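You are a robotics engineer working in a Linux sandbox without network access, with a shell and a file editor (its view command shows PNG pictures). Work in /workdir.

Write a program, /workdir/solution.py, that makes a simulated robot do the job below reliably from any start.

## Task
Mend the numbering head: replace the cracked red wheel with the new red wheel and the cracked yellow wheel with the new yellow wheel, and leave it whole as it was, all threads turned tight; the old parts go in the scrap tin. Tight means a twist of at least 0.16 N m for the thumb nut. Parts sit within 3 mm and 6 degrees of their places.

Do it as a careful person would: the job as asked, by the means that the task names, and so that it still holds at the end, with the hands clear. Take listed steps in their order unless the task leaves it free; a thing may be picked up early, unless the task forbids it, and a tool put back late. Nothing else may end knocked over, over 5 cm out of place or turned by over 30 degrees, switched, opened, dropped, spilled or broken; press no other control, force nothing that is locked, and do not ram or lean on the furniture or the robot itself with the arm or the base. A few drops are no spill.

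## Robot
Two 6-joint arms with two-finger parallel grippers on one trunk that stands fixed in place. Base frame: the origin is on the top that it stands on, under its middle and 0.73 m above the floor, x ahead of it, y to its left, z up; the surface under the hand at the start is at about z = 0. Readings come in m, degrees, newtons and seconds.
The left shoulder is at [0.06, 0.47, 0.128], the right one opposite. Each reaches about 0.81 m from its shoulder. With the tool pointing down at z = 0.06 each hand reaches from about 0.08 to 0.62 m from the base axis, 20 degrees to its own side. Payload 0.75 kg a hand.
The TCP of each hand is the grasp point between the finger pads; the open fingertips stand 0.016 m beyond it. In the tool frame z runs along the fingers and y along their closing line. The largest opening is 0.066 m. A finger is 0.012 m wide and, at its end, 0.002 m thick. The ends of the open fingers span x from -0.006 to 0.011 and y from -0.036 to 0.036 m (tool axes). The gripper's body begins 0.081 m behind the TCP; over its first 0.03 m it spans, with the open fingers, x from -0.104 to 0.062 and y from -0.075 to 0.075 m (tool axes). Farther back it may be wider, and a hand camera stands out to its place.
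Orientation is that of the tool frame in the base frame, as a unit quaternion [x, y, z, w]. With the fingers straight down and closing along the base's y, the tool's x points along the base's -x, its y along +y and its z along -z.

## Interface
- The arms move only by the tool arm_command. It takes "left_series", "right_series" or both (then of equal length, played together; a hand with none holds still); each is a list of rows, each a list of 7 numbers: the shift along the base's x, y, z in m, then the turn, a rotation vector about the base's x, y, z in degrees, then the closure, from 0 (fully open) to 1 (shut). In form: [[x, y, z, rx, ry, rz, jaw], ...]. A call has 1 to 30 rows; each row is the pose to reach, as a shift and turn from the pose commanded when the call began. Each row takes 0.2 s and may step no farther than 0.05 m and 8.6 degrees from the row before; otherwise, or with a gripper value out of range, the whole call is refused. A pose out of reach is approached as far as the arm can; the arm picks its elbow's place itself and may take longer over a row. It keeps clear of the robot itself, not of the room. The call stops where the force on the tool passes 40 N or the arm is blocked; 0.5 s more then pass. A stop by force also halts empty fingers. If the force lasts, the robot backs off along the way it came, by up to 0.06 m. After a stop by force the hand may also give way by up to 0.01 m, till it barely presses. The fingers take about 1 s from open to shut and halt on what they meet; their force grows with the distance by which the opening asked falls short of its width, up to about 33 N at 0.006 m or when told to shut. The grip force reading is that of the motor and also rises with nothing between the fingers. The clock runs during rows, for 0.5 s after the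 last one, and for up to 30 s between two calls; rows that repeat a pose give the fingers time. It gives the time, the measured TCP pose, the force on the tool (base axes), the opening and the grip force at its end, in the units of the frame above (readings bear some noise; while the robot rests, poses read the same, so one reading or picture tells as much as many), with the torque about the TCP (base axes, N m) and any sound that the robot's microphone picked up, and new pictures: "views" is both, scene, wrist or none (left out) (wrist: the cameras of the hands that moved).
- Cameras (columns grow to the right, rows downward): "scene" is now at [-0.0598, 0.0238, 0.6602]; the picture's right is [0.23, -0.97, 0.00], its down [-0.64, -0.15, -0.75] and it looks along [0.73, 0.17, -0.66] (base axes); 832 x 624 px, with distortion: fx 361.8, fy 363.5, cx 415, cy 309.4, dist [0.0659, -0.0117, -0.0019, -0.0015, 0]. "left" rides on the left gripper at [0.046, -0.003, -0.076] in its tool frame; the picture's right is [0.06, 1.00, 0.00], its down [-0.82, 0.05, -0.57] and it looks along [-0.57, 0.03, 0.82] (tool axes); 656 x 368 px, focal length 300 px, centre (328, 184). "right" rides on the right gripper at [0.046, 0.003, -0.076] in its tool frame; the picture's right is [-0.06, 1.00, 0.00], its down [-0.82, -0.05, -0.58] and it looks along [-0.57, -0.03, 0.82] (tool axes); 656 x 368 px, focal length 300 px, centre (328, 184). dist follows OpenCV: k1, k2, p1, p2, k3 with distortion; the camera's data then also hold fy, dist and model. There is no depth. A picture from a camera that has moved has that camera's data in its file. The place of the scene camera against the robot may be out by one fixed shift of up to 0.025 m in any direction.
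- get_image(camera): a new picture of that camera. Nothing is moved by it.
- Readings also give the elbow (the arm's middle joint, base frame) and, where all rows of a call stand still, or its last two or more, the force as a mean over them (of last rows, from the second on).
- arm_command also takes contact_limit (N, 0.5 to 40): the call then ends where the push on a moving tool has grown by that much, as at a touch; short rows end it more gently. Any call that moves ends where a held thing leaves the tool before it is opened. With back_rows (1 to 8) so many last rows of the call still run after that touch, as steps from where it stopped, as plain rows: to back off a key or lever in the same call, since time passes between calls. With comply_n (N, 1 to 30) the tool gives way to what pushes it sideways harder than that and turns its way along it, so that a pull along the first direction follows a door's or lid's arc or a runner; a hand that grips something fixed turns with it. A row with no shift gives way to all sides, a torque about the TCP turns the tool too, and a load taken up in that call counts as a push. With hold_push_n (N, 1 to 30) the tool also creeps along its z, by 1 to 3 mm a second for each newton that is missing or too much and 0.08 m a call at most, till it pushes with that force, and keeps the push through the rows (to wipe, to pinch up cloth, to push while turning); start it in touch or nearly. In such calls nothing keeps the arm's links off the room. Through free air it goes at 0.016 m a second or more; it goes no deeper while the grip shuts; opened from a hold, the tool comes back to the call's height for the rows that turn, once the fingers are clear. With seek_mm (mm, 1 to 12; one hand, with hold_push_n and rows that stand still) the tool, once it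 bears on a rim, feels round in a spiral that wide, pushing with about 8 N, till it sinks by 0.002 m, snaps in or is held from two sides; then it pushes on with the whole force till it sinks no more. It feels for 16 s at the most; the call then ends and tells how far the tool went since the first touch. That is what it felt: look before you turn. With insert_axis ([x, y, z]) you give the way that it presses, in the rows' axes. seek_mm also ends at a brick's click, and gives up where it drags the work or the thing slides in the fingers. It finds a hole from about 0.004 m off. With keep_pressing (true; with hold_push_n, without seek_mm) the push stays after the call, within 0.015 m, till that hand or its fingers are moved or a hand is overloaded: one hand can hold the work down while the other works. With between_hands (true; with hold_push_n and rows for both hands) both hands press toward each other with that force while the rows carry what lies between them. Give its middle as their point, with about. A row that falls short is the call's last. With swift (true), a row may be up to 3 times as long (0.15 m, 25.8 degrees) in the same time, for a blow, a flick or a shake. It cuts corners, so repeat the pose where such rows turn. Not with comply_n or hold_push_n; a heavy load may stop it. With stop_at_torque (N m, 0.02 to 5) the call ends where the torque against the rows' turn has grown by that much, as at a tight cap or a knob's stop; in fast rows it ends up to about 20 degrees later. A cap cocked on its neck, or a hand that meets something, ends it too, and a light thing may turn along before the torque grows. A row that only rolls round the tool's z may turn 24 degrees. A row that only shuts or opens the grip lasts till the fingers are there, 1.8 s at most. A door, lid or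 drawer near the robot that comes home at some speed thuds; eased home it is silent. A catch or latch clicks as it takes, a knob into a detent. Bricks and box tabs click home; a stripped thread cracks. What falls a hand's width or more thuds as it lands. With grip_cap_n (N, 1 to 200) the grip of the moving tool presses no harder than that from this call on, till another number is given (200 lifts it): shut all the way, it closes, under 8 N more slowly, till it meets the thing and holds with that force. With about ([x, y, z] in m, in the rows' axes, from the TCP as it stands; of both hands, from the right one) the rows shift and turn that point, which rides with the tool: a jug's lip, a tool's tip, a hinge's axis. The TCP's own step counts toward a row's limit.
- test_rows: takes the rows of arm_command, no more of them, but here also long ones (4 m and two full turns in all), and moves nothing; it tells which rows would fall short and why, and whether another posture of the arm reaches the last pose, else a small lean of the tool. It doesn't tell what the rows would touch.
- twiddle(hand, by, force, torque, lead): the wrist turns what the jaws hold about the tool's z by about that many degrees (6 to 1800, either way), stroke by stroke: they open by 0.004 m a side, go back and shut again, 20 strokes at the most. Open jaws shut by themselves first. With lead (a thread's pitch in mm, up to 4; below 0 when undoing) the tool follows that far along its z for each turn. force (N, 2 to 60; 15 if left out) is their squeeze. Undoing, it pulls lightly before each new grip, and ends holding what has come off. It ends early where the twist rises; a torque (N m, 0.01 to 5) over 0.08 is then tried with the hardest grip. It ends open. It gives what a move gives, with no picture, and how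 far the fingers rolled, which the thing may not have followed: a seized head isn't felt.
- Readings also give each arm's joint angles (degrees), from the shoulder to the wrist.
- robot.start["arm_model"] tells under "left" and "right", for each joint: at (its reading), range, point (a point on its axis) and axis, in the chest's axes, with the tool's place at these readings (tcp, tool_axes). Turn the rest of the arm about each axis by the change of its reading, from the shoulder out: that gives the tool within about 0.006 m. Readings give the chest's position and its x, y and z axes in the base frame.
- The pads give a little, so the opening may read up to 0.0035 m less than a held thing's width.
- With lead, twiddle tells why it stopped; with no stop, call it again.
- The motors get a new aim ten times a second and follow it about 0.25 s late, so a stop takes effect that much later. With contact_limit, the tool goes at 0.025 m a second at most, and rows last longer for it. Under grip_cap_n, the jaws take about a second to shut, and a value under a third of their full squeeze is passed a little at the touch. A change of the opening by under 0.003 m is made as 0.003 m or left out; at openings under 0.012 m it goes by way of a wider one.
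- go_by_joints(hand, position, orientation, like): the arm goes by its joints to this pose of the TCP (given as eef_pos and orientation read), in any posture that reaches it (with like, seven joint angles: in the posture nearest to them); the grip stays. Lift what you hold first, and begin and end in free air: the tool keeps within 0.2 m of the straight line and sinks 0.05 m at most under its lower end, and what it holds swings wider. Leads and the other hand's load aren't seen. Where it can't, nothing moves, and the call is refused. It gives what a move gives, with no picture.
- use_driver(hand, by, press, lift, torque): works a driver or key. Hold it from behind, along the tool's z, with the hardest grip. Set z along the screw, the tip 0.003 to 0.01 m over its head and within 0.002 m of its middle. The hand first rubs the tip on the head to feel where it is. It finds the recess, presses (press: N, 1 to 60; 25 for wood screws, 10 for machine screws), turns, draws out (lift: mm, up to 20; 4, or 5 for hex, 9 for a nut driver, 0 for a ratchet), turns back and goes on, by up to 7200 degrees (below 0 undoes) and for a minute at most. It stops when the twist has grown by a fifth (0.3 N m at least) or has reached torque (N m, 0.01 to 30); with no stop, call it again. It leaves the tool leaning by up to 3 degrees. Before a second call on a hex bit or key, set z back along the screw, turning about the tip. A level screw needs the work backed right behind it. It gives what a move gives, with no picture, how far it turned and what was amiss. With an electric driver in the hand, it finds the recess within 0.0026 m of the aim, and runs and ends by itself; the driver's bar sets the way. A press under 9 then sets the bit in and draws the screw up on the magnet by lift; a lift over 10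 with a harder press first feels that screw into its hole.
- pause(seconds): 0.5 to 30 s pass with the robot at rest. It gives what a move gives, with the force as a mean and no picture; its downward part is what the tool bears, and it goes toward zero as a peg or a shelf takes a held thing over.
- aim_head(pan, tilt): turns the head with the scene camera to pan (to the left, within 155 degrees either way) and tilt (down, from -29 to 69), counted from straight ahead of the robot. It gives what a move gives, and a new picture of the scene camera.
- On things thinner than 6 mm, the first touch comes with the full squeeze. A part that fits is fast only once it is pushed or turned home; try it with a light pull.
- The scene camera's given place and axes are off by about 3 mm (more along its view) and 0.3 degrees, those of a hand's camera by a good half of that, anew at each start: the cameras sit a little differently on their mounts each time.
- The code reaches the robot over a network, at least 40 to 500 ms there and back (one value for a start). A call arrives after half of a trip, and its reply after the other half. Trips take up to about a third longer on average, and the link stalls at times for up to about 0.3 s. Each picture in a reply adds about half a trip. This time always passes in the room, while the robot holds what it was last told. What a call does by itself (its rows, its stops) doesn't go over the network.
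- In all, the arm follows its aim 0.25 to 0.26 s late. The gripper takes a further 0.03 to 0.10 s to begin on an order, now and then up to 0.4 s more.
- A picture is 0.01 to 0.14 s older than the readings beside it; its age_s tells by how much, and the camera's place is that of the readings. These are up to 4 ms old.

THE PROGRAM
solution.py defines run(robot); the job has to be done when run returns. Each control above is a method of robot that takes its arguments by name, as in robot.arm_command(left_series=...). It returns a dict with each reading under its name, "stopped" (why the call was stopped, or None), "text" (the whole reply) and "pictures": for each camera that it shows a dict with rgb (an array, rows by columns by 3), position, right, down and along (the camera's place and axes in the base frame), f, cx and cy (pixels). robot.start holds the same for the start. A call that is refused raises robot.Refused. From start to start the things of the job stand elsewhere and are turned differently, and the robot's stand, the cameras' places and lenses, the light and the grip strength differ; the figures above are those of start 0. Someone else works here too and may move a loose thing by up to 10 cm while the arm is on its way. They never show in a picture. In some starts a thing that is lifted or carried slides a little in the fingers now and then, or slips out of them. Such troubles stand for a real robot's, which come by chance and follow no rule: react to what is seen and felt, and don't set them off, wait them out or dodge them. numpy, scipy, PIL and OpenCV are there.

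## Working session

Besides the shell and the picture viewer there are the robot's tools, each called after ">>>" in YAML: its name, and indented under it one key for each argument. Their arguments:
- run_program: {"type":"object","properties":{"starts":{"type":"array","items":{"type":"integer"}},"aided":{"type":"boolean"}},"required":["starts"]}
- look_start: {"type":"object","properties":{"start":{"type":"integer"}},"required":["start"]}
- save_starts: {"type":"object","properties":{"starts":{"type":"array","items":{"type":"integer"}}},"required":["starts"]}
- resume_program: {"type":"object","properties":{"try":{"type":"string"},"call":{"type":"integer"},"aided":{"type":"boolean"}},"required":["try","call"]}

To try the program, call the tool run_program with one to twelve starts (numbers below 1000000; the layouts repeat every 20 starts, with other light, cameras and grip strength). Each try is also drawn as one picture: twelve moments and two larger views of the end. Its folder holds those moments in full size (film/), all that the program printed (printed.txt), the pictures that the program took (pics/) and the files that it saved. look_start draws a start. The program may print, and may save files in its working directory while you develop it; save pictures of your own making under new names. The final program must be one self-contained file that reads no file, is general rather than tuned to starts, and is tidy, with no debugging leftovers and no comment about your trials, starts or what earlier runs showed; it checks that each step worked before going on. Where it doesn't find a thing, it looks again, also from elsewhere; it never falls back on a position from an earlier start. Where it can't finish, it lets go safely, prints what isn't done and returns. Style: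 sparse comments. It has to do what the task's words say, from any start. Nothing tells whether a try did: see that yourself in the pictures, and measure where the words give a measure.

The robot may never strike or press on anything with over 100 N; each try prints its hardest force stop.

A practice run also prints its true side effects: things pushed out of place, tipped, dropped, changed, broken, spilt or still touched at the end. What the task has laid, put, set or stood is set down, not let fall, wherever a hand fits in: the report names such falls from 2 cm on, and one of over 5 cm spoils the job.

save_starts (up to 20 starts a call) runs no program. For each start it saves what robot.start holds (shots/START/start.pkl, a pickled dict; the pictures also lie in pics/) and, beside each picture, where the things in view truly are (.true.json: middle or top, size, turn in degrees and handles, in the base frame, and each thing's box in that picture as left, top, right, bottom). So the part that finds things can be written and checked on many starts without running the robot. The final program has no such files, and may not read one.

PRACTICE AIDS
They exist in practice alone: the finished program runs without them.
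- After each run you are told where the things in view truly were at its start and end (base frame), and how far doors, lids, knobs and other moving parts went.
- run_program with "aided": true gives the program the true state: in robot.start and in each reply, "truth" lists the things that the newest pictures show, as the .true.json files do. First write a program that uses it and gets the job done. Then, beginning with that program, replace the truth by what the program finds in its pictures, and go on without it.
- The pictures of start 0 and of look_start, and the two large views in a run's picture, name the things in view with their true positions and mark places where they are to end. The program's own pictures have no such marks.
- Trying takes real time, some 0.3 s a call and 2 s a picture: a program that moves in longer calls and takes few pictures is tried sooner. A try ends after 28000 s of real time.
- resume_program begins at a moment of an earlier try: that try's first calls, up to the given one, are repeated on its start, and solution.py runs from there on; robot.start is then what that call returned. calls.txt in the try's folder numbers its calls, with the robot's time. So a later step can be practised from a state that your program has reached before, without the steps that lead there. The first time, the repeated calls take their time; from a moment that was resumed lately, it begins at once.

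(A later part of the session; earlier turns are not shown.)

```bash
cd /workdir && sed -n 1,420p src/e_job.py
```

```text
CRUISE = 0.165
THREAD_TOP = 102.5
STROKE = 158
TIGHT = 0.16


class Job(Bench):
    def __init__(self, robot):
        super().__init__()
        self.robot = robot
        self.hands = [Hand(robot, side) for side in ('left', 'right')]
        self.worker = self.doubt = None
        self.offset = np.zeros(3)
        self.scrapped = []

    # Moving about

    def cruise(self):
        return CRUISE + (0.01 if self.head is None else self.head[2, 3])

    def park(self, hand):
        if not hand.parked:
            hand.rise(self.cruise())
            hand.go(down(np.clip(hand.twist(hand.T), -120, 120), [0.28, hand.shoulder[1], 0.27]))
            hand.parked = True

    def travel(self, hand, goal):
        """Takes a hand to above the goal, clear of the head, with the other hand out of its way."""
        for other in self.hands:
            if other is not hand:
                self.park(other)
        if not hand.calibrated:
            hand.anchor()
            hand.calibrate()
        hand.parked = False
        goal = pose([*goal[:2, 3], max(self.cruise(), goal[2, 3])], goal)
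        if apart(goal, hand.T) > 0.01 or abs(hand.twist(goal) - hand.twist(hand.T)) > 10:
            hand.rise(self.cruise())
            hand.go(goal)

    def glance(self, hand, goal):
        """A picture of what lies under the goal, taken from the side so that the held part does not hide it."""
        self.travel(hand, min((goal @ pose([0, y, 0]) for y in (-0.09, 0.09)),
                              key=lambda T: abs(hand.lack(T) + 0.15) + (abs(hand.twist(T)) > 165)))
        return self.see_held(hand)

    def easiest(self, hand, tools, opening, without=None):
        """Of some poses for the tool, the number of the one with room that needs least roll, and its room."""
        rooms = self.clearance(np.array([apply(hand.within_reach(T), gripper(opening)) for T in tools]), without)
        twists = np.array([hand.twist(T) for T in tools])
        rooms[np.abs(twists) > 160] = -1
        best = int(np.argmax(rooms.clip(max=0.02) - 1e-5 * np.abs(twists - hand.twist(hand.T))))
        return best, rooms[best]

    def reacher(self, hand, W, slack=0.005):
        """The hand itself if it reaches a place, else the one that comes nearest."""
        tool = down(0, W[:3, 3] + [0, 0, 0.02])
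        return hand if hand.lack(tool) < slack else min(self.hands, key=lambda other: other.lack(tool))

    # Looking

    def overviews(self):
        """Scene pictures from several aims of the head, with both arms out of the way."""
        for pan, tilt in ((0, 55), (20, 48), (-20, 60)):
            for hand in self.hands:
                self.park(hand)
            view = View(self.robot.aim_head(pan=pan, tilt=tilt)['pictures']['scene'])
            view.T = pose(self.offset) @ view.T
            keep(view, name='scene')
            yield view

    def spot_head(self, view):
        level = self.board if self.head is None else self.on_board(self.board[:2, 3], heading(self.board))
        score, W = search(view, self.head_solids(), level, self.s, 0.25, range(0, 360, 9),
                          favour=lambda points: self.beyond(points) < 0)[0]
        trace(view, 'head', self.head_solids(), W, self.s, score)
        if score > 0.33:
            self.head = W
        return score > 0.33

    def see_head(self, rough=False):
        hand, top = self.worker, [0, 0, 0.1 * self.s]
        view, solids = hand.look(), self.head_solids(None if rough else self.nut)
        if rough:
            tilts = [pose(R=rot([x, y, 0])) for x, y in ((0, 0), (3, 0), (-3, 0), (0, 3), (0, -3))]
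            starts = [search(view, solids, self.head @ tilt, self.s, 0.06, range(-12, 13, 4))[0][1] for tilt in tilts]
            W, q = max((fit(view, solids, start, self.s, (0.02, 6), (12, 8, 4, 2), top) for start in starts), key=quality)
        else:
            starts = self.head, search(view, solids, self.head, self.s, 0.008, (-2, 0, 2))[0][1]
            W, q = max((fit(view, solids, start, self.s, (0.005, 1.5), (8, 4, 2), top) for start in starts), key=quality)
        trace(view, 'head', solids, W, self.s, q)
        if q < 0.5:
            raise Trouble('the head is not where it was')
        seen = inv(view.T) @ W
        hand.level(W[:3, 2], 1.0 if rough else 0.7)
        view.T = hand.T @ hand.mount
        self.head = levelled(view.T @ seen, top)
        log('    head', show(self.head), 'skew', rotvec(hand.skew))
        return view

    def find_head(self):
        """Brings the empty hand over the head and measures it; failing that, looks for it from afar first."""
        views = self.overviews()
        while True:
            above = down(0, self.head[:3, 3] + [0, 0, 0.13])
            if self.worker is None or self.worker.lack(above) > 0:
                self.worker = min(self.hands, key=lambda hand: hand.lack(above))
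            hand = self.worker
            hand.spread(SPAN)
            hand.rise(self.cruise())
            self.travel(hand, down(hand.bearing(above) + 20, above[:3, 3]))
            try:
                return self.see_head(rough=True)
            except Trouble:
                if not any(self.spot_head(view) for view in views):
                    raise

    def survey(self):
        if not any(self.find_board(view) and self.spot_head(view) for view in self.overviews()):
            raise Trouble('the head is not in sight')
        coarse = self.head
        self.gauge()
        self.offset = self.offset + self.head[:3, 3] - coarse[:3, 3]
        self.board = pose(self.head[:3, 3] - coarse[:3, 3]) @ self.board
        for view in self.overviews():
            for part in (self.red, self.yellow):
                part.at = next(iter(self.places(view, part, self.on_board(self.board[:2, 3]), 0.5)), part.at)
            if self.find_tin(view) and self.red.at is not None and self.yellow.at is not None:
                return
        raise Trouble('the tin or a new wheel is not in sight')

    def gauge(self):
        """Measures the head's scale from two pictures half a turn of the wrist apart."""
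        def ray(view):
            return view.T[:3, 3], self.on_shaft(100)[:3, 3] - view.T[:3, 3]

        self.find_head()
        hand = self.worker
        hand.settle(down(hand.bearing(self.head) + 20, self.on_shaft(160)[:3, 3]), 0.004, 0.008, 2, tries=2)
        a, u = ray(self.see_head())
        hand.roll(-180)
        b, v = ray(self.see_head(rough=True))
        factor = (b - a) @ (u - v) / ((u - v) @ (u - v))
        log('GAUGE', self.s * factor, (a + factor * u - b - factor * v) / MM)
        if not 0.85 < self.s * factor < 1.1:
            raise Trouble('the size of the head could not be measured')
        self.s *= factor
        self.head[:3, 3] = b + factor * v - [0, 0, 0.1 * self.s]

    def guesses(self, part):
        """Where to look for a loose part: where it was, where the scene camera sees its like, all over the board."""
        if part.at is not None:
            yield part.at
        yield from self.places(next(self.overviews()), part, self.on_board(self.board[:2, 3]), 0.5)
        last = self.head if part.at is None else part.at
        yield from sorted((self.on_board(p) for p in self.board_points(0.05, 0.14)), key=lambda W: apart(W, last))

    def locate(self, hand, part):
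        """Searches until a hand's camera has a loose part; returns that hand."""
        for guess in self.guesses(part):
            for _ in range(2):
                finder = self.reacher(hand, guess)
                finder.spread(SPAN)
                finder.rise(self.cruise())
                yaw = finder.bearing(guess) + np.clip(finder.twist(finder.T), -150, 150)
                self.travel(finder, down(yaw, guess[:3, 3]) @ pose([0.025, 0, 0]))
                W = self.recognise(finder.look(), part, self.on_board(guess[:2, 3]), 0.12)
                if W is None:
                    break
                if apart(W, guess) < 0.03:
                    self.note_place(part, W)
                    return finder
                guess = W
        raise Trouble(f'the {part.name} is nowhere to be seen')

    def note_place(self, part, W):
        """Keeps count of a wheel's digits as long as it has not been moved."""
        if part.shape is wheel and part.at is not None:
            turn = wrap(heading(W) - heading(part.at))
            W = W @ yawed(wrap(turn, 36) - turn)
            part.oriented &= apart(W, part.at) < 0.02 and abs(wrap(turn, 36)) < 11
        part.at = W

    def sight(self, hand, part):
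        """Measures a part once more from close by."""
        if part in self.stack:
            if not self.see_on_shaft(self.see_head(), part, [part.level]):
                raise Trouble(f'the {part.name} is not on the shaft')
            return
        view = hand.look()
        start = part.at if lean(part.at) > LEANS else levelled(part.at)
        starts = start, search(view, part.solids, start, self.s, 0.012)[0][1]
        W, q = self.refine(view, part, starts, tilt=6 if lean(part.at) > LEANS else 2)
        trace(view, part.name, part.solids, W, self.s, q)
        if q < 0.5 or not self.coloured(view, part, W):
            raise Trouble(f'the {part.name} is not where it was')
        if part.shape is wheel:
            log('  crack', crack_share(view, W, self.s))
        self.note_place(part, W)

    def orient(self, hand, part):
        """Reads the digits on a wheel's rim from a slant."""
        tools = [down(a, part.at[:3, 3] + [0, 0, 0.075]) @ pose([0.09, 0, 0]) for a in range(0, 360, 30)]
        tools = [T for T in tools if self.beyond(T[:3, 3]) < 0.01] or tools
        for _ in range(min(3, len(tools))):
            tool = tools.pop(self.easiest(hand, tools, SPAN + 0.02)[0])
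            self.travel(hand, tool)
            hand.go(tool)
            view = hand.look()
            start = search(view, part.solids, levelled(part.at), self.s, 0.02)[0][1]
            W, q = fit(view, part.solids, start, self.s, (0.01, (2, 2, 1)), (6, 3, 2))
            W, match, lead = read_digits(view, W, self.s)
            trace(view, part.name, part.solids, W, self.s, q)
            log('  digits', match, lead)
            if q < 0.5:
                raise Trouble(f'the {part.name} is not where it was')
            if match > 0.55 and lead > 0.08:
                part.at = part.at @ yawed(36 * round(wrap(heading(W) - heading(part.at)) / 36))
                part.oriented = True
                return
        raise Trouble(f'the digits of the {part.name} cannot be read')

    def see_tin(self, view):
        """Measures the tin in a hand's picture; if it is not there, looks for it from afar and returns False."""
        solids = tin(*self.tin_size)
        score, W = search(view, solids, self.tin, 1, 0.025, range(-6, 7, 2))[0]
        W, q = fit(view, solids, W, 1, ((0.01, 0.01, 0.004), (1.5, 1.5, 3)))
        trace(view, 'tin', solids, W, 1, q)
        log('  tin score', score)
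        if q + score > 1.0:
            self.tin = self.on_board(W[:2, 3], heading(W))
        elif not any(self.find_tin(view) for view in self.overviews()):
            raise Trouble('the tin is not in sight')
        return q + score > 1.0

    def see_held(self, hand):
        """Measures how the part sits in the fingers; returns the picture with the part blanked out."""
        view, part = hand.look(), hand.part
        pivot = [0, 0, 0.01]
        slid = [pose([x, 0, z]) @ hand.taken for x, z in ((0, 0), (0.004, 0), (-0.004, 0), (0, 0.004))]
        W, q = max((fit(view, part.solids, hand.T @ H, self.s, (0.004, (0.2, 0.2, 3)), (10, 5, 3), pivot) for H in slid),
                   key=quality)
        swung = [hand.T @ pose([0, 0, 0.01], rot([0, a, 0])) @ up(-0.01) @ inv(hand.T) @ W for a in (-14, 0, 14)]
        loose, better = max((fit(view, part.solids, start, self.s, (0.005, 10), (12, 6, 3), pivot) for start in swung),
                            key=quality)
        log('  held', show(pose(R=DOWN) @ inv(hand.T) @ W), 'loose q%.2f' % better, show(pose(R=DOWN) @ inv(hand.T) @ loose))
        if better > q + 0.04 and lean(inv(W) @ loose) > 3:
            W, q = loose, better
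        trace(view, 'held ' + part.name, part.solids, W, self.s, q)
        if q > 0.45:
            hand.hold = inv(hand.T) @ W
        self.blank(view, part.solids, W)
        return view

    # Taking and putting down

    def grasp(self, hand, part, yaw):
        """Comes down on a part, looking on the way, and shuts the fingers on it."""
        log('== grasp', part.name, hand.side, yaw)
        grip = part.grip(yaw, self.s)
        hand.spread(part.opening(self.s))
        self.travel(hand, self.place(part) @ grip)
        if part in self.stack:
            self.sight(hand, part)
        for height, tol in ((0.05, 0.008), (0.018, 0.003)):
            if hand.T[2, 3] > (self.place(part) @ grip)[2, 3] + 1.5 * height:
                hand.settle(up(height) @ self.place(part) @ grip, tol, 0.3 * height, 3, tries=3)
                self.sight(hand, part)
        hand.settle(up(0.001) @ self.place(part) @ grip, ztol=0.0015)
        self.clasp(hand, part, grip)

    def clasp(self, hand, part, grip):
        hand.shut(28)
        if abs(hand.width - part.width * MM * self.s) > 0.0035:
            raise Trouble(f'the fingers missed the {part.name}')
        seen = inv(hand.T) @ (part.at if part.at is not None and lean(part.at) > LEANS else self.place(part))
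        swing = rotvec(seen @ grip)[1]
        hand.hold = hand.taken = pose(seen[:3, 3] * [1, 0, 1], rot([0, swing, 0]) @ grip[:3, :3].T)
        hand.part, hand.full, part.at = part, hand.width, None
        log('  taken', show(pose(R=DOWN) @ hand.hold))

    def release(self, hand, opening):
        hand.part = None
        hand.open(opening)

    def fitting(self, part):
        """The grips with which the fingers pass the guide pin and the wrist has room."""
        yaws = (162, -162, 18, -18) if part.shape is wheel else part.grips
        return [yaw for yaw in yaws if abs(self.worker.twist(self.head @ part.grip(yaw, self.s))) < 150]

    def grasp_on_shaft(self, part):
        hand = self.worker
        self.doubt = part
        self.grasp(hand, part, min(self.fitting(part), key=lambda yaw: abs(
            hand.twist(self.head @ part.grip(yaw, self.s)) - hand.twist(hand.T))))

    def height(self):
        """The level of the worker's part, in design mm."""
        return ((self.worker.T @ self.worker.hold)[2, 3] - self.head[2, 3]) / MM / self.s

    def draw(self):
        """Draws the held part up off the shaft, too gently to lift the block."""
        hand = self.worker
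        line = hand.read[:2, 3].copy()
        for _ in range(8):
            left = (SHAFT_TOP + 8 - self.height()) * MM
            if left < 0:
                self.stack = [part for part in self.stack if part is not hand.part]
                return
            hand.shift([*(line - hand.read[:2, 3]) / 2, min(left + 0.012, 0.035)], step=0.004, contact_limit=7)
        raise Trouble(f'the {hand.part.name} sticks on the shaft')

    def take_off(self, part):
        if part is self.nut:
            self.unscrew()
        else:
            self.grasp_on_shaft(part)
        self.draw()

    def get(self, hand, part):
        """Brings a loose part into the hand, by way of a free spot where it cannot be gripped as needed."""
        for _ in range(3):
            finder = self.locate(hand, part)
            if part.cracked and self.in_tin(part.at):
                return
            leans = lean(part.at) > LEANS
            if finder is hand and not leans and (part.cracked or hand.lack(self.place(part) @ part.grip(0, self.s)) < 0.005):
                if not part.oriented and not part.cracked:
                    self.orient(hand, part)
                yaw, room = self.best_grip(hand, part, part.grips if part.cracked else self.fitting(part))
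                if room > 0.006:
                    return self.grasp(hand, part, yaw)
            across = sorted(part.grips, key=lambda yaw: abs((self.place(part) @ part.grip(yaw, self.s))[:3, 1] @ part.at[:3, 2]))
            yaw, room = self.best_grip(finder, part, across[:2] if leans else across)
            if room < -0.004:
                raise Trouble(f'there is no room to grip the {part.name}')
            self.grasp(finder, part, yaw)
            self.put_aside(finder, hand)
        raise Trouble(f'the {part.name} cannot be gripped as needed')

    def best_grip(self, hand, part, yaws):
        best, room = self.easiest(hand, [self.place(part) @ part.grip(yaw, self.s) for yaw in yaws],
                                  part.opening(self.s), part)
        log('  grip', yaws[best], 'room', room)
        return yaws[best], room

    def put_aside(self, hand, taker):
        """Lays the held part on bare baize, within reach of the hand that will take it next."""
        part = hand.part
        log('== put aside', part.name)
        spots = self.board_points(0.04, 0.01)
        spots[:, 2] = self.head[2, 3]
        space = np.vstack([circle(0.015, 0.005, 4), circle(0.036, 0.005, 16), circle(0.065, 0.1, 24)])
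        room = self.clearance(spots[:, None] + space)
        lack = {h: np.array([h.lack(down(0, p + [0, 0, 0.03])) for p in spots]) for h in self.hands}
        score = room.clip(max=0.035) + 10 * room.clip(max=0) - 0.03 * np.linalg.norm(spots - self.head[:3, 3], axis=1)
        score -= sum(np.interp(lack[h], (-0.53, -0.33, -0.06, -0.005, 0.5), (0.2, 0, 0, 0.005, 1)) for h in (hand, taker))
        if hand is taker:
            score -= 0.3 * (0.06 - np.maximum(*lack.values())).clip(0)
        for _ in range(5):
            spot = spots[score.argmax()]
            tools = [down(a, spot + [0, 0, 0.02]) for a in range(0, 360, 15)]
            tool = tools[self.easiest(hand, tools, part.opening(self.s))[0]]
            if self.bare(self.glance(hand, tool), spot):
                break
            score -= np.linalg.norm(spots - spot, axis=1) < 0.04
        self.travel(hand, tool)
        self.lower(hand, tool, spot[2], hand.width + 0.016)
        part.at = None if lean(part.at) > 45 else levelled(part.at)

    def bare(self, view, spot):
        points = spot + np.vstack([circle(r, 0.005, round(r * 3000)) for r in np.arange(0.003, 0.035, 0.002)])
        uv = view.pixels(points[self.beyond(points) < -0.03])
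        edges = np.linalg.norm(sample(view.grain, uv), axis=1) * view.is_free(uv) > 0.55
        keep(view, name='bare', uv=uv[view.is_free(uv)][::5], q=edges.mean())
        log('  bare', view.n, edges.mean(), view.is_free(uv).mean())
        return edges.mean() < 0.03

    def lower(self, hand, tool, floor, opening):
        """Lowers the held part at the tool's place until it touches the floor, and lets go."""
        part = hand.part
        corners = np.vstack([solid.points for solid in part.solids]) * self.s
        tool = hand.within_reach(tool)
        tool = up(floor - apply(tool @ hand.hold, corners)[:, 2].min()) @ tool
        if hand.T[2, 3] > tool[2, 3] + 0.06:
            hand.settle(up(0.04) @ tool, 0.005, 0.02, 4, tries=2)
        hand.settle(up(0.012) @ tool, 0.003, 0.005, 2, tries=3)
        for _ in range(3):
            if hand.shift([0, 0, -0.03], step=0.004, contact_limit=5) and hand.T[2, 3] < tool[2, 3] + 0.008:
                break
        else:
            raise Trouble(f'something is in the way of the {part.name}')
        log('  down', (hand.T[2, 3] - tool[2, 3]) / MM, show(hand.T @ hand.hold))
        part.at = hand.T @ hand.hold
        self.release(hand, opening)
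        self.doubt = None
        hand.rise(hand.T[2, 3] + 0.04)

    # The steps of the job

    def strip(self, part):
        if part in self.stack:
            self.take_off(part)
            taker = self.reacher(self.worker, self.berth(part), 0.02) if part.cracked else self.worker
            if part.cracked and taker is self.worker:
                self.scrap(part)
            else:
                self.put_aside(self.worker, taker)

    def berth(self, part):
        """The end of the tin that is free for a cracked wheel."""
        ends = [self.tin @ pose([side * (self.tin_size[0] * MM / 2 - 0.037), 0, 0]) for side in (-1, 1)]
        inside = [other.at for other in self.parts if other is not part and other.at is not None and self.in_tin(other.at)]
        return max(ends, key=lambda end: apart(end, inside[0] if inside else self.head))

    def scrap(self, part):
        if part in self.scrapped:
            return
```

```bash
cd /workdir && sed -n 420,660p src/e_job.py; cat src/z_log.py
```

```text
            return
        hand = self.worker if self.worker.part is part else self.reacher(self.worker, self.berth(part), 0.02)
        if hand.part is not part:
            self.get(hand, part)
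        if hand.part is part:
            log('== scrap', part.name)
            self.lay_in_tin(hand)
            hand.rise(self.cruise())
            view = hand.look()
            W = self.recognise(view, part, part.at, 0.03)
            if W is None or not self.see_tin(view) or not self.in_tin(W):
                raise Trouble(f'the {part.name} does not lie in the tin')
            part.at = W
            tell(part.name, 'scrap tin')
        self.scrapped.append(part)

    def lay_in_tin(self, hand):
        part = hand.part
        for _ in range(3):
            tools = [self.berth(part) @ down(a, [0, 0, 0.025]) for a in (0, 180)]
            yaw = 180 * self.easiest(hand, tools, hand.width + 0.008)[0]
            if self.see_tin(self.glance(hand, self.tin @ down(yaw) @ pose([0.035, 0, 0]))):
                break
        else:
            raise Trouble('the tin is not where it was')
        self.travel(hand, self.berth(part) @ down(yaw))
        hand.settle(self.berth(part) @ down(yaw, [0, 0, 0.07]), 0.004, 0.01, 3, tries=3)
        view, solids = self.see_held(hand), tin(*self.tin_size)
        W, q = max((fit(view, solids, self.tin @ pose([0, y, z]), 1, ((0.001, 0.004, 0.004), (1, 1, 2)), (8, 4))
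                    for y in np.arange(-0.009, 0.01, 0.003) for z in (-0.005, 0, 0.005)), key=quality)
        trace(view, 'tin', solids, W, 1, q)
        if q < 0.4:
            raise Trouble('the tin is not where it was')
        self.tin = self.on_board(W[:2, 3], heading(W))
        hand.settle(self.berth(part) @ down(yaw, [0, 0, 0.052]), 0.002, 0.005, 2, tries=3)
        self.lower(hand, self.berth(part) @ down(yaw, [0, 0, 0.025]), self.tin[2, 3] + 0.004, hand.width + 0.008)

    def mount(self, part):
        hand = self.worker
        if part in self.stack:
            self.grasp_on_shaft(part)
        else:
            self.get(hand, part)
            self.bring_over_shaft()
        self.slide_down(part.seat)
        self.release(hand, part.opening(self.s))
        hand.rise(hand.T[2, 3] + 0.035)
        seen = self.see_on_shaft(self.see_head(), part, [part.seat], (-10, 0, 10))
        tell(part.name, 'service block')
        if not seen or part.level > part.seat + 2.5 or abs(part.turn) > 3.5:
            raise Trouble(f'the {part.name} does not sit right')
        part.level, self.doubt = part.seat, None

    def bring_over_shaft(self):
        hand, part = self.worker, self.worker.part
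        log('== bring', part.name)
        self.doubt = part
        view, solids = self.glance(hand, self.on_shaft(SHAFT_TOP) @ inv(hand.hold)), self.head_solids()
        start = search(view, solids, self.head, self.s, 0.012, (-3, 0, 3))[0][1]
        W, q = fit(view, solids, start, self.s, (0.004, (1, 1, 2)), (6, 3))
        trace(view, 'head', solids, W, self.s, q)
        if q < 0.5:
            raise Trouble('the head is not where it was')
        self.travel(hand, self.on_shaft(SHAFT_TOP) @ inv(hand.hold))
        hand.settle(self.on_shaft(SHAFT_TOP + 20) @ inv(hand.hold), 0.002, 0.005, 1, tries=3)
        self.see_held(hand)
        if lean(hand.hold) > 12 or np.linalg.norm((hand.hold - hand.taken)[:3, 3]) > 0.006:
            raise Trouble(f'the {part.name} has slid in the fingers')
        hand.settle(self.on_shaft(SHAFT_TOP + 6) @ inv(hand.hold), 0.0008, 0.0025, 1, tries=3)

    def slide_down(self, seat):
        """Lowers the held part along the shaft, feeling for the way where it catches."""
        hand, part = self.worker, self.worker.part
        searches = 0
        for _ in range(24):
            d, w = hand.off(self.on_shaft(seat) @ inv(hand.hold))
            step = 0.005 if self.height() > 92 else 0.014
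            hand.shift([*0.6 * d[:2], -np.clip(0.002 - d[2], 0.002, step)], w / 2, step=0.006)
            log('  rel', show(inv(self.head) @ hand.T @ hand.hold), 'level', self.height(), 'seat', seat)
            if self.height() < seat + 2.2 and hand.force[2] > 4.5 or self.height() < seat - 4:
                if part not in self.stack:
                    self.stack.append(part)
                part.level, part.turn = seat, 0.0
                return
            if hand.force[2] > 6:
                searches += 1
                if searches > 3:
                    break
                hand.shift(rest=3, hold_push_n=6, seek_mm=4 if self.height() > SHAFT_TOP - 3 else 2)
        self.draw()
        raise Trouble(f'the {part.name} does not go down the shaft')

    def nut_yaw(self, twist):
        return self.worker.bearing(self.head) + twist - heading(self.head)

    def regrip(self, twist):
        """Lets go of the nut, winds the wrist back and takes it again."""
        hand = self.worker
        self.release(hand, self.nut.opening(self.s))
        hand.roll(twist - hand.twist(hand.T))
        self.sight(hand, self.nut)
        grip = self.nut.grip(self.nut_yaw(twist), self.s)
        hand.settle(up(0.001) @ self.place(self.nut) @ grip, 0.0015, 0.0025, 3, tries=3)
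        self.clasp(hand, self.nut, grip)

    def unscrew(self):
        hand = self.worker
        self.doubt = self.nut
        self.grasp(hand, self.nut, self.nut_yaw(-STROKE))
        # Bearing down keeps the loose block from turning along.
        hand.shift([0, 0, -0.03], step=0.003, contact_limit=7)
        hand.roll(40, turn=5, hold_push_n=8)
        for stroke in range(14):
            hand.roll(STROKE - hand.twist(hand.T))
            if self.nut.level > THREAD_TOP - 1.8 or stroke > 5:
                z = hand.T[2, 3]
                hand.shift([0, 0, 0.036], step=0.00125, contact_limit=4)
                if hand.T[2, 3] > z + 0.005 and hand.force[2] > -6:
                    return
            self.regrip(-STROKE)
        raise Trouble('the thumb nut does not come off')

    def screw_on(self):
        hand, part = self.worker, self.nut
        if part in self.stack:
            self.doubt = part
            self.grasp(hand, part, self.nut_yaw(STROKE))
        else:
            self.get(hand, part)
            turn = yawed(heading(inv(hand.hold)[:3, :3] @ DOWN) - self.nut_yaw(STROKE - 15))
            hand.hold, hand.taken = hand.hold @ turn, hand.taken @ turn
            self.bring_over_shaft()
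            self.slide_down(THREAD_TOP)
        log('== screw')
        for _ in range(14):
            near = part.level < part.seat + 3.5
            if hand.roll(-STROKE - hand.twist(hand.T), turn=6 if near else 23, stop_at_torque=0.12) and near:
                if self.tighten():
                    break
            self.regrip(STROKE)
            tell(part.name)
            if part.level > THREAD_TOP - 1.5 or part.level < part.seat + 3.5:
                hand.shift([0, 0, -0.03], step=0.003, contact_limit=5)
        else:
            raise Trouble('the thumb nut does not get tight')
        self.release(hand, part.opening(self.s))
        hand.rise(hand.T[2, 3] + 0.03)
        self.sight(hand, part)
        tell(part.name, 'service block')
        self.doubt = None

    def tighten(self):
        """Turns the nut on in small steps; True if it then bears well over the twist that is asked."""
        hand, twists = self.worker, [0.0]
        while np.mean(twists[-2:]) < 1.8 * TIGHT and len(twists) < 12 and hand.twist(hand.T) > -169:
            hand.roll(-2, rest=1, hold_push_n=6)
            twists.append(hand.torque[2])
        return np.mean(twists[-2:]) > 1.55 * TIGHT

    def recover(self):
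        """Leaves both hands empty and clear, and finds out what became of the part that was being handled."""
        for hand in self.hands:
            part = hand.part
            if part is not None and part not in self.stack:
                hand.part = None
                hand.shift(rest=1)
                if hand.width > hand.full - 0.008:
                    hand.part = part
                    self.put_aside(hand, hand)
                    self.doubt = part
                    continue
                part.at = self.on_board(hand.T[:2, 3])
                part.oriented = part.shape is not wheel
            if not hand.parked:
                self.release(hand, max(hand.width, hand.full + 0.012))
                hand.rise(self.cruise())
        if self.doubt is not None:
            self.inspect(self.doubt)
            self.doubt = None

    def inspect(self, part):
        """Measures the head anew and looks whether the part is on its shaft."""
        rest = [other for other in self.stack if other is not part]
        self.stack, part.level = rest + [part], part.seat
        try:
            if self.see_on_shaft(self.find_head(), part, np.arange(part.seat, SHAFT_TOP + 1, 4), (-12, 0, 12)):
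                part.at = None
                return
        except Trouble:
            pass
        self.stack = rest
        self.find_head()

    def attempt(self, step, *args):
        for tries in range(5):
            try:
                if tries:
                    self.recover()
                return step(*args)
            except (Trouble, self.robot.Refused) as trouble:
                reason = trouble
                log('TROUBLE', trouble)
                budget()
        raise Trouble(reason)

    def run(self):
        steps = [('find the things', self.survey)]
        for part in self.stack[:0:-1]:
            steps += [(f'take off the {part.name}', self.strip, part)]
            steps += [(f'scrap the {part.name}', self.scrap, part)] * part.cracked
        steps += [(f'put on the {part.name}', self.mount, part) for part in (self.red, self.blue, self.yellow, self.plate)]
        steps += [('tighten the thumb nut', self.screw_on)]
        try:
            while steps:
                log('=====', steps[0][0])
                self.attempt(*steps[0][1:])
                steps.pop(0)
        except Trouble as trouble:
            print(f'Stopped, as {trouble}. Not done: ' + ', '.join(step[0] for step in steps) + '.')
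        self.doubt = None
        try:
            self.attempt(self.withdraw)
        except Trouble as trouble:
            print(f'The hands are not clear, as {trouble}.')

    def withdraw(self):
        self.recover()
        for hand in self.hands:
            self.park(hand)


def run(robot):
    Job(robot).run()


import pickle, time, traceback, os
np.set_printoptions(precision=2, suppress=True, linewidth=220)
_LOG = open('log.txt', 'a')
_N = {'call': 0, 'truth': None}
def log(*a):
    print(*[round(float(x), 3) if isinstance(x, (float, np.floating)) else x for x in a], file=_LOG, flush=True)
def show(T):
    return None if T is None else [round(float(v), 1) for v in (*T[:3, 3] * 1000, *np.degrees(T[:2, 2]), heading(T if T[2, 2] > 0 else T[:3, :3] @ DOWN))]
def tell(*names):
    if _N['truth']: log('TRUTH', [(t['name'], t['centre'], t['yaw'], t['tilt']) for t in _N['truth'] if t['name'] in names and 'tilt' in t])
class Spy:
    def __init__(self, robot):
        self.r = robot; self.start = robot.start; self.Refused = robot.Refused; _N['truth'] = robot.start.get('truth')
    def __getattr__(self, name):
        f = getattr(self.r, name)
        def call(**kw):
            _N['call'] += 1
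            try:
                r = f(**kw)
            except self.Refused as e:
                log('  #%d REFUSED' % _N['call'], name, str(e)[:300]); raise
            if r.get('truth') is not None and r.get('pictures'): _N['truth'] = r['truth']
            if 't' in r and name != 'get_image':
                for side in ('left', 'right'):
                    rows = kw.get(side + '_series')
                    if rows or kw.get('hand') == side:
                        R = Rotation.from_quat(r[side + '_orientation']).as_matrix()
                        z = R[:, 2]
                        log('  #%d %.0f' % (_N['call'], r['t']), side[0].upper(), ('%dr' % len(rows), np.r_[np.array(rows[-1][:3]) * 1000, rows[-1][3:6]].round(1).tolist()) if rows else name,
                            '> p', (np.array(r[side + '_eef_pos']) * 1000).round(1).tolist(), 'z', np.degrees(z[:2]).round(1).tolist(), 'y%.1f' % heading(R @ DOWN), 'F', np.round(r.get(side + '_mean force', r[side + '_contact_force']), 1).tolist(), 'T%.2f' % r[side + '_wrist_torque'][2],
                            'w%.1f/%.0f' % (r[side + '_gripper_width'] * 1000, r[side + '_gripper_force']), rows and {k: v for k, v in kw.items() if 'series' not in k} or '', r['stopped'] or '',
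                            {k: v for k, v in r.items() if not k.startswith(('left_', 'right_', 'chest', 'head', 'text', 'truth', 'pictures', 'left joints', 'right joints', 'stopped')) and k != 't'} or '')
            for p in (r.get('pictures') or {}).values(): p['n'] = _N['call']
            return r
        return call
_View = View.__init__
def _view(self, pic):
    _View(self, pic); self.n = pic.get('n', 0); self.pic = {k: v for k, v in pic.items() if k != 'rgb'}; self.raw = pic['rgb']; self.truth = _N['truth']
View.__init__ = _view
def keep(view, **meta):
    os.makedirs('v', exist_ok=True)
    f = 'v/%04d' % view.n
    if not os.path.exists(f + '.png'): cv2.imwrite(f + '.png', view.raw[..., ::-1])
    with open(f + '.pkl', 'ab') as o: pickle.dump(dict(meta, pic=view.pic, T=view.T, truth=view.truth, free=cv2.imencode('.png', view.free)[1]), o)
def trace(view, name, solids, W, s, q, **meta):
    uv = outline(view, solids, W, s)[1]
    keep(view, name=name, W=W, s=s, q=q, uv=uv[view.is_free(uv)].astype(np.float32), **meta)
    log('  see', view.n, name, 'q%.2f' % q, show(W))
def budget():
    _N['bad'] = _N.get('bad', 0) + 1
    if _N['bad'] > BUDGET: raise RuntimeError('budget')
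BUDGET = 8
_run = run
def run(robot):
    t0, c0 = time.time(), time.process_time()
    try:
        _run(Spy(robot))
    except Exception:
        log(traceback.format_exc()); print(traceback.format_exc()[-80:])
    log('REAL', time.time() - t0, 'CPU', time.process_time() - c0, time.strftime('%X'))
```

```bash
cd /workdir && cat src/b_vision.py src/d_bench.py
```

```text
class View:
    """A picture with its camera. Its tone holds log brightness, redness and yellowness."""

    def __init__(self, pic):
        self.rgb, self.f, self.c = pic['rgb'], pic['f'], np.array([pic['cx'], pic['cy']])
        if pic.get('dist') is not None:
            lens, plain = (np.array([[self.f, 0, self.c[0]], [0, fy, self.c[1]], [0, 0, 1]])
                           for fy in (pic['fy'], self.f))
            self.rgb = cv2.undistort(self.rgb, lens, np.array(pic['dist']), None, plain)
        axes = np.c_[pic['right'], pic['down'], pic['along']]
        self.T = pose(pic['position'], Rotation.from_matrix(axes).as_matrix())
        r, g, b = cv2.split(np.log(cv2.GaussianBlur(self.rgb.astype(np.float32), (0, 0), 0.7) + 20))
        self.tone = cv2.merge([(r + g + b) / 3, 1.5 * (r - g), (r + g) / 2 - b])
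        self.free = np.ones(self.rgb.shape[:2], np.uint8)

    def project(self, Xc):
        return self.f * Xc[..., :2] / np.maximum(Xc[..., 2:], 1e-3) + self.c

    def pixels(self, X):
        return self.project(apply(inv(self.T), X))

    def is_free(self, uv):
        h, w = self.free.shape
        u, v = np.moveaxis(np.round(uv).astype(int), -1, 0)
        inside = (u > 2) & (u < w - 3) & (v > 2) & (v < h - 3)
        return inside & (self.free[v.clip(0, h - 1), u.clip(0, w - 1)] > 0)

    def cover(self, polygon):
        mask = cv2.fillPoly(np.zeros_like(self.free), [np.round(polygon).astype(np.int32)], 1)
        self.free = self.free & (1 - cv2.dilate(mask, np.ones((9, 9), np.uint8)))

    def median_tone(self, X):
        uv = self.pixels(X)
        uv = uv[self.is_free(uv)]
        return np.median(sample(self.tone, uv), 0) if len(uv) else np.zeros(3)

    @cached_property
    def grain(self):
        """Each pixel's edge direction, as a vector at twice its angle, about 1 long on a clear edge."""
        gx, gy = (cv2.Sobel(self.tone, cv2.CV_32F, *order) / 8 for order in ((1, 0), (0, 1)))
        xx, yy, xy = (gx * gx).sum(2), (gy * gy).sum(2), (gx * gy).sum(2)
        return cv2.GaussianBlur(np.dstack([xx - yy, 2 * xy]) / (xx + yy + 0.03 ** 2)[..., None], (0, 0), 1.0)


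def sample(img, uv):
    flat = uv.astype(np.float32).reshape(uv.shape[0], -1, 2)
    out = cv2.remap(img, flat[..., 0], flat[..., 1], cv2.INTER_LINEAR, borderMode=cv2.BORDER_REPLICATE)
    return out.reshape(uv.shape[:-1] + img.shape[2:])


def outline(view, solids, W, s, gap=3.0):
    """Points on the visible edges of the solids at pose W and scale s, with their pixels and normals."""
    T = inv(view.T) @ W
    eye = inv(T)[:3, 3] / s
    a, b = (np.vstack(ends) for ends in zip(*(solid.edges(eye) for solid in solids)))
    length = np.linalg.norm(view.project(apply(T, a * s)) - view.project(apply(T, b * s)), axis=1).clip(0, 600)
    run = np.cumsum(length)
    marks = np.arange(gap / 2, run[-1], gap)
    e = np.searchsorted(run, marks)
    D = (b - a)[e]
    X = b[e] - D * ((run[e] - marks) / length[e])[:, None]
    seen = ~np.any([solid.hides(X, eye) for solid in solids], 0)
    X, D = X[seen] * s, D[seen]
    uv = view.project(apply(T, X))
    t = view.project(apply(T, X + 1e-3 * D)) - uv
    t /= np.linalg.norm(t, axis=1, keepdims=True) + 1e-12
    return X, uv, np.c_[-t[:, 1], t[:, 0]]


def edge_peaks(view, uv, n, reach):
    d = np.arange(-reach - 1, reach + 1.1, 0.5)
    line = uv[:, None] + d[:, None] * n[:, None]
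    side = 1.5 * np.c_[n[:, 1], -n[:, 0]][:, None]
    p = sum(sample(view.tone, line + k * side) for k in (-1, 0, 1)) / 3
    g = np.linalg.norm(p[:, 2:] - p[:, :-2], axis=2)
    lo, mid, hi = g[:, :-2], g[:, 1:-1], g[:, 2:]
    peak = (mid >= lo) & (mid > hi)
    at = d[2:-2] + 0.25 * (lo - hi) / np.minimum(lo - 2 * mid + hi, -1e-6) * peak
    return at, peak * mid ** 2 / (mid ** 2 + 0.05 ** 2)


def fit(view, solids, W, s, sd=(0.01, 3.0), reaches=(6, 3), pivot=(0, 0, 0)):
    """Draws the solids onto the picture's edges. sd: how far the pivot may shift and the body turn.

    Returns the pose and the share of the outline that lies on an edge."""
    T = T0 = inv(view.T) @ W @ pose(pivot)
    prior = np.diag(1 / np.r_[np.broadcast_to(sd[0], 3), np.radians(np.broadcast_to(sd[1], 3))] ** 2)
    for reach in reaches:
        X, uv, n = outline(view, solids, W, s)
        free = view.is_free(uv)
        if free.sum() < 20:
            return W, 0.0
        X, uv, n = X[free] - pivot, uv[free], n[free]
        at, strength = edge_peaks(view, uv, n, reach)
        for sigma in np.geomspace(reach / 2, max(reach / 5, 0.7), 6):
            Xc = apply(T, X)
            off = at - ((view.project(Xc) - uv) * n).sum(1)[:, None]
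            w = strength * np.exp(-0.5 * (off / sigma) ** 2)
            w /= w.sum(1, keepdims=True) + 0.15
            g = np.c_[n, -(n * Xc[:, :2]).sum(1) / Xc[:, 2]] * (view.f / Xc[:, 2:]) @ T[:3, :3]
            J = np.c_[g, np.cross(X, g)]
            D = inv(T0) @ T
            k = 0.15 / sigma ** 2
            step = np.linalg.solve(k * (J.T * w.sum(1)) @ J + prior,
                                   k * J.T @ (w * off).sum(1) - prior @ np.r_[D[:3, 3], np.radians(rotvec(D))])
            T = T @ pose(step[:3], rot(np.degrees(step[3:])))
        W = view.T @ T @ inv(pose(pivot))
    return W, float(w.sum(1).mean())


def quality(result):
    return result[1]


def search(view, solids, W, s, radius, turns=(0,), paint=None, favour=None, count=1):
    """Slides the solids about W in its plane; returns the best places as (score, pose).

    paint: a picture that is 1 where the colour is right, and the points that should show that colour.
    favour: gives a weight to each place."""
    step = 1.5 * abs((inv(view.T) @ W)[2, 3]) / view.f
    step = max(step, radius / 250)
    half = math.ceil(radius / step)
    K = np.array([[view.f, 0, view.c[0]], [0, view.f, view.c[1]], [0, 0, 1]]) @ inv(view.T)[:3]

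    def sweep(img, point):
        H = K @ np.c_[[step, 0, 0, 0], [0, step, 0, 0], np.r_[point - [half * step, half * step, 0], 1]]
        return cv2.warpPerspective(img, H, (2 * half + 1,) * 2, flags=cv2.INTER_LINEAR | cv2.WARP_INVERSE_MAP)

    grain = np.dstack([view.grain * view.free[..., None], view.free]).astype(np.float32)
    maps = []
    for turn in turns:
        X, _, n = outline(view, solids, W @ yawed(turn), s)
        some = np.unique(np.linspace(0, len(X) - 1, 90).astype(int)) if len(X) else []
        total, seen = np.zeros((2, 2 * half + 1, 2 * half + 1), np.float32)
        for point, (c, d) in zip(apply(W @ yawed(turn), X[some]), n[some]):
            g = sweep(grain, point)
            total += g[..., 0] * np.float32(c * c - d * d) + g[..., 1] * np.float32(2 * c * d)
            seen += g[..., 2]
        score = total / np.maximum(seen, 0.5 * len(some) + 1)
        if paint is not None:
            score *= np.mean([sweep(paint[0], point) for point in apply(W @ yawed(turn), paint[1])], 0)
        maps.append(score)
    score, turn = np.max(maps, 0), np.argmax(maps, 0)
    y, x = np.mgrid[-half:half + 1, -half:half + 1] * step
    shifts = np.dstack([x, y, 0 * x])
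    if favour is not None:
        score *= favour(W[:3, 3] + shifts)
    found = []
    for _ in range(count):
        j, i = np.unravel_index(score.argmax(), score.shape)
        found.append((float(score[j, i]), pose(shifts[j, i]) @ W @ yawed(turns[turn[j, i]])))
        cv2.circle(score, (int(i), int(j)), math.ceil(0.02 / step), -1, -1)
    return found


RED, YELLOW, BLUE, BRASS = (25, 0.6), (75, 0.5), (-128, 0.3), (67, 0.3)
LEANS = 10


class Part:
    """A part of the head. colour is its hue and least saturation against the baize; lengths are design mm."""

    def __init__(self, name, shape, seat, colour=None, cracked=False):
        self.name, self.shape, self.seat, self.colour, self.cracked = name, shape, seat, colour, cracked
        self.solids = shape()
        # Width between the pads, the fingertips' height and place, points on the top face, grips, symmetry.
        self.width, self.tips, self.x, self.face, self.grips, self.period = {
            wheel: (41.85, 4.0, 0, circle(16, 11.5, 10), range(-162, 180, 36), 36),
            plate: (46, 2.5, 6, circle(14, 10, 10), (180, 0), 360),
            nut: (26.9, 5.5, 0, circle(8.5, 16, 10), range(-150, 181, 30), 1)}[shape]
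        self.level, self.turn = seat, 0.0
        self.at = None
        self.oriented = True

    def grip(self, yaw, s):
        return down(yaw, [self.x * MM * s, 0, self.tips * MM + TIP])

    def opening(self, s):
        return self.width * MM * s + (0.013 if self.shape is nut else 0.018)


def tin(length, width):
    """The four walls of the tin."""
    section = ((0, 21), (1.2, 21), (5, 3.5), (1.5, 0))
    ends = [[[i * (length / 2 - a), j * (width / 2 - 9), z] for a, z in section for j in (-1, 1)] for i in (-1, 1)]
    sides = [[[i * (length / 2 - 9), j * (width / 2 - a), z] for a, z in section for i in (-1, 1)] for j in (-1, 1)]
    return [Solid(points) for points in ends + sides]


def flattened(W):
    """A wheel that leans on something is taken as if it lay flat, a little lower."""
    return up(-0.003 * (lean(W) > LEANS)) @ levelled(W, [0, 0, 0.006])


def glyph(digit):
    img = cv2.putText(np.zeros((120, 120), np.uint8), str(digit), (20, 100), cv2.FONT_HERSHEY_SIMPLEX, 3.5, 255, 10)
    if digit == 1:
        cv2.line(img, (38, 100), (80, 100), 255, 10)
    x, y, w, h = cv2.boundingRect(img)
    img = cv2.resize(img[y:y + h, x:x + w], (26, 37), interpolation=cv2.INTER_AREA)
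    return cv2.GaussianBlur(np.pad(img, 4).astype(np.float32), (0, 0), 1.5)


def read_digits(view, W, s):
    """The wheel's pose with its 9 toward x, how well the digits match, and the lead over the next reading."""
    u, z = np.mgrid[7.2:-7.3:-0.25, 0:11.6:0.25]
    glyphs = [[ink * glyph(digit) for digit in range(10)] for ink in (1, -1)]
    score, total = np.zeros((2, 10)), 1e-6
    for face in range(10):
        F = W @ yawed(36 * (face + 1))
        X = apply(F, np.dstack([0 * u + 20.9, u, z]) * MM * s)
        eye, uv = view.T[:3, 3] - X.mean((0, 1)), view.pixels(X)
        weight = F[:3, 0] @ eye / np.linalg.norm(eye) - 0.15
        if weight > 0 and view.is_free(uv).all():
            patch = sample(view.rgb, uv)[..., :2].mean(2).astype(np.float32)
            match = [[cv2.matchTemplate(patch, g, cv2.TM_CCOEFF_NORMED).max() for g in row] for row in glyphs]
            score += weight * np.roll(match, -face, 1)
            total += weight
    score = score.max(0) / total
    second, best = np.sort(score)[-2:]
    return W @ yawed(-36 * score.argmax()), best, best - second


def crack_share(view, W, s):
    """The share of a wheel's face that lies on thin dark lines."""
    x, y = np.mgrid[-22:22:0.33, -22:22:0.33]
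    uv = view.pixels(apply(W, np.dstack([x, y, 0 * x + 11.55]) * MM * s))
    red = sample(view.rgb, uv)[..., 0].copy()
    face = (np.abs(np.hypot(x, y) - 15.8) < 3) & view.is_free(uv)
    return float(((red < 0.85 * cv2.medianBlur(red, 13) - 3) & face).sum() / (face.sum() + 1))


class Bench:
    """What lies where, and how to tell it in a picture."""

    def __init__(self):
        self.s = 0.96
        self.white = Part('white wheel', wheel, 30)
        self.old_red = Part('cracked red wheel', wheel, 30 + PITCH, RED, cracked=True)
        self.blue = Part('blue wheel', wheel, 30 + 2 * PITCH, BLUE)
        self.old_yellow = Part('cracked yellow wheel', wheel, 30 + 3 * PITCH, YELLOW, cracked=True)
        self.plate = Part('end plate', plate, 85.3)
        self.nut = Part('thumb nut', nut, 95.3, BRASS)
        self.red = Part('red wheel', wheel, self.old_red.seat, RED)
        self.yellow = Part('yellow wheel', wheel, self.old_yellow.seat, YELLOW)
        self.red.oriented = self.yellow.oriented = False
        self.stack = [self.white, self.old_red, self.blue, self.old_yellow, self.plate, self.nut]
        self.parts = self.stack + [self.red, self.yellow]
        self.board = self.half = self.head = self.tin = None
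        self.tin_size = np.array([128, 86])

    def on_shaft(self, level, turn=0.0):
        return self.head @ yawed(turn, [0, 0, level * MM * self.s])

    def on_board(self, xy, yaw=0.0):
        return yawed(yaw, [xy[0], xy[1], self.head[2, 3]])

    def head_solids(self, without=None):
        return FRAME + [solid for part in self.stack if part is not without for solid in part.shape(part.level)]

    def place(self, part):
        return self.on_shaft(part.level, part.turn) if part in self.stack else flattened(part.at)

    def board_points(self, margin, step):
        x, y = (np.arange(margin - half, half - margin, step) for half in self.half)
        return apply(self.board, [[a, b, 0] for a in x for b in y])

    def beyond(self, points):
        """How far points lie outside the board."""
        return (np.abs(apply(inv(self.board), points)[..., :2]) - self.half).max(-1)

    def blank(self, view, solids, W):
        """Takes solids out of what is searched in a picture."""
        uv = view.pixels(apply(W, np.vstack([solid.points for solid in solids]) * self.s))
        view.cover(cv2.convexHull(uv.clip(-9000, 9000).astype(np.float32))[:, 0])

    def in_tin(self, W):
        return bool((np.abs((inv(self.tin) @ W)[:2, 3]) < self.tin_size * MM / 2 - 0.008).all())

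    def clearance(self, points, without=None):
        """The least distance of each set of points from the things on the board and from the room around it."""
        things = [(self.head, self.s, FRAME), (self.tin, 1, tin(*self.tin_size))]
        things += [(self.on_shaft(part.level) if part in self.stack else part.at, self.s, part.solids[:1])
                   for part in self.parts if part is not without]
        gap = 0.13 - self.beyond(points)
        for W, s, solids in things:
            if W is not None:
                local = apply(inv(W), points)
                for solid in solids:
                    out = np.maximum(solid.points.min(0) * s - local, local - solid.points.max(0) * s)
                    gap = np.minimum(gap, np.linalg.norm(out.clip(0), axis=-1) + out.max(-1).clip(max=0))
        return gap.min(-1)

    def paint(self, view, part):
        """A picture that is 1 where the view has the part's colour."""
        if part.colour is None:
            return np.ones(view.free.shape, np.float32)
        _, red, yellow = cv2.split((view.tone - view.median_tone(self.board_points(0.02, 0.015))).astype(np.float32))
        hue, least = part.colour
        off = np.abs(wrap(np.degrees(np.arctan2(yellow, red)) - hue))
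        return ((30 - off) / 10).clip(0, 1) * (2 * np.hypot(red, yellow) / least - 1).clip(0, 1)

    def find_board(self, view):
        x, y = np.mgrid[0.08:0.62:0.002, -0.7:0.7:0.002]
        tone = cv2.GaussianBlur(sample(view.tone, view.pixels(np.dstack([x, y, 0 * x + 0.006]))), (0, 0), 1)
        warm, near = tone[..., 1] + tone[..., 2], (abs(x - 0.33) < 0.15) & (abs(y) < 0.55)
        off = tone - np.median(tone[near & (warm < np.percentile(warm[near], 40))], 0)
        grey = (np.hypot(off[..., 1], off[..., 2]) < 0.11) & (abs(off[..., 0]) < 0.6)
        grey = cv2.morphologyEx(grey.astype(np.uint8), cv2.MORPH_OPEN, np.ones((9, 9), np.uint8))
        count, label, stats, _ = cv2.connectedComponentsWithStats(grey)
        if count < 2 or stats[1:, 4].max() < 12000:
            return False
        baize = label == 1 + stats[1:, 4].argmax()
        middle, size, yaw = cv2.minAreaRect(np.c_[x[baize], y[baize]].astype(np.float32) * 1000)
        self.board = yawed(yaw + 90 * (size[0] < size[1]), [middle[0] * MM, middle[1] * MM, 0.006])
        self.half = np.sort(size)[::-1] * MM / 2 + 0.008
        return True

    def places(self, view, part, near, radius):
        """Likely places of a loose part in a picture, the likeliest first."""
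        others = [other.at for other in self.parts if other is not part and other.at is not None]
        for other in self.stack:
            self.blank(view, other.solids, self.on_shaft(other.level))
        found = search(view, part.solids, levelled(near), self.s, radius, range(0, part.period, 12),
                       (self.paint(view, part), part.face * MM * self.s),
                       lambda points: np.interp(self.beyond(points), (0.015, 0.06), (1, 0.5)), count=4)
        log('  places', part.name, [(round(a, 2), show(W)[:2]) for a, W in found])
        return [W for score, W in found if score > 0.15 and all(apart(W, other) > 0.025 for other in others)]

    def coloured(self, view, part, W):
        return sample(self.paint(view, part), view.pixels(apply(W, part.face * MM * self.s))).mean() > 0.5

    def refine(self, view, part, starts, tilt=2.0):
        """The best fit of a loose part from several first guesses."""
        pivot = [0, 0, 0.01]
        W, _ = max((fit(view, part.solids, start, self.s, (0.015, (tilt, tilt, 10)), (8, 4, 2), pivot)
                    for start in starts), key=quality)
        return fit(view, part.solids, W, self.s, (0.01, (tilt / 2, tilt / 2, 10)), (3, 2, 2), pivot)

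    def recognise(self, view, part, near, radius):
        """The pose of a loose part in a hand's picture, or None."""
        for guess in self.places(view, part, near, radius):
            W, q = self.refine(view, part, [guess @ yawed(a) for a in (-12, -6, 0, 6, 12, 18)])
            if part.shape is wheel:
                tipped = [guess @ up(0.006) @ pose(R=rot(rot([0, 0, a]) @ [28, 0, 0])) @ yawed(b, [0, 0, -0.006])
                          for a in range(0, 360, 45) for b in (0, 12, 24)]
                leaning, better = self.refine(view, part, tipped, tilt=10)
                if better > q + 0.02 and lean(leaning) > LEANS:
                    W, q = leaning, better
            trace(view, part.name, part.solids, W, self.s, q, near=near)
            if q > 0.58 and self.coloured(view, part, W) and -0.03 < W[2, 3] - self.head[2, 3] < 0.05:
                return W
        return None

    def see_on_shaft(self, view, part, levels, turns=(0,)):
        """Measures how high and how turned a part sits on the shaft; False if it is not there."""
        W, q = max((fit(view, part.solids, self.on_shaft(level, part.turn + turn), self.s,
                        ((0.0007, 0.0007, 0.004), (0.5, 0.5, 8)), (8, 4, 2))
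                    for level in levels for turn in turns), key=quality)
        trace(view, part.name, part.solids, W, self.s, q)
        if q < 0.5 or apart(W, self.head) > 0.004 or not self.coloured(view, part, W):
            return False
        part.level = (W[2, 3] - self.head[2, 3]) / MM / self.s
        part.turn = wrap(heading(W) - heading(self.head), part.period)
        log('  on shaft', part.name, part.level, part.turn, apart(W, self.head) / MM)
        return True

    def find_tin(self, view):
        """Finds the tin anywhere on the board, and its size."""
        def favour(points):
            return (self.beyond(points) < -0.02) & (np.linalg.norm(points - self.head[:3, 3], axis=-1) > 0.1)

        self.blank(view, self.head_solids(), self.head)
        middle = self.on_board(self.board[:2, 3], heading(self.board))
        found = search(view, tin(*self.tin_size), middle, 1, 0.35, range(0, 180, 10), favour=favour, count=5)
        log('  places tin', [(round(a, 2), show(W)[:2]) for a, W in found])
        fits = [(*fit(view, tin(length, width), start, 1, ((0.01, 0.01, 0.001), (0.5, 0.5, 4)), (3, 2)), score, length, width)
                for score, start in found for length in (120, 128, 136) for width in (80, 86, 92)]
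        W, q, score, *size = max(fits, key=lambda entry: entry[1] + entry[2])
        trace(view, 'tin', tin(*size), W, 1, q)
        if q + score < 1.08:
            return False
        self.tin, self.tin_size = levelled(W), np.array(size)
        return True
```

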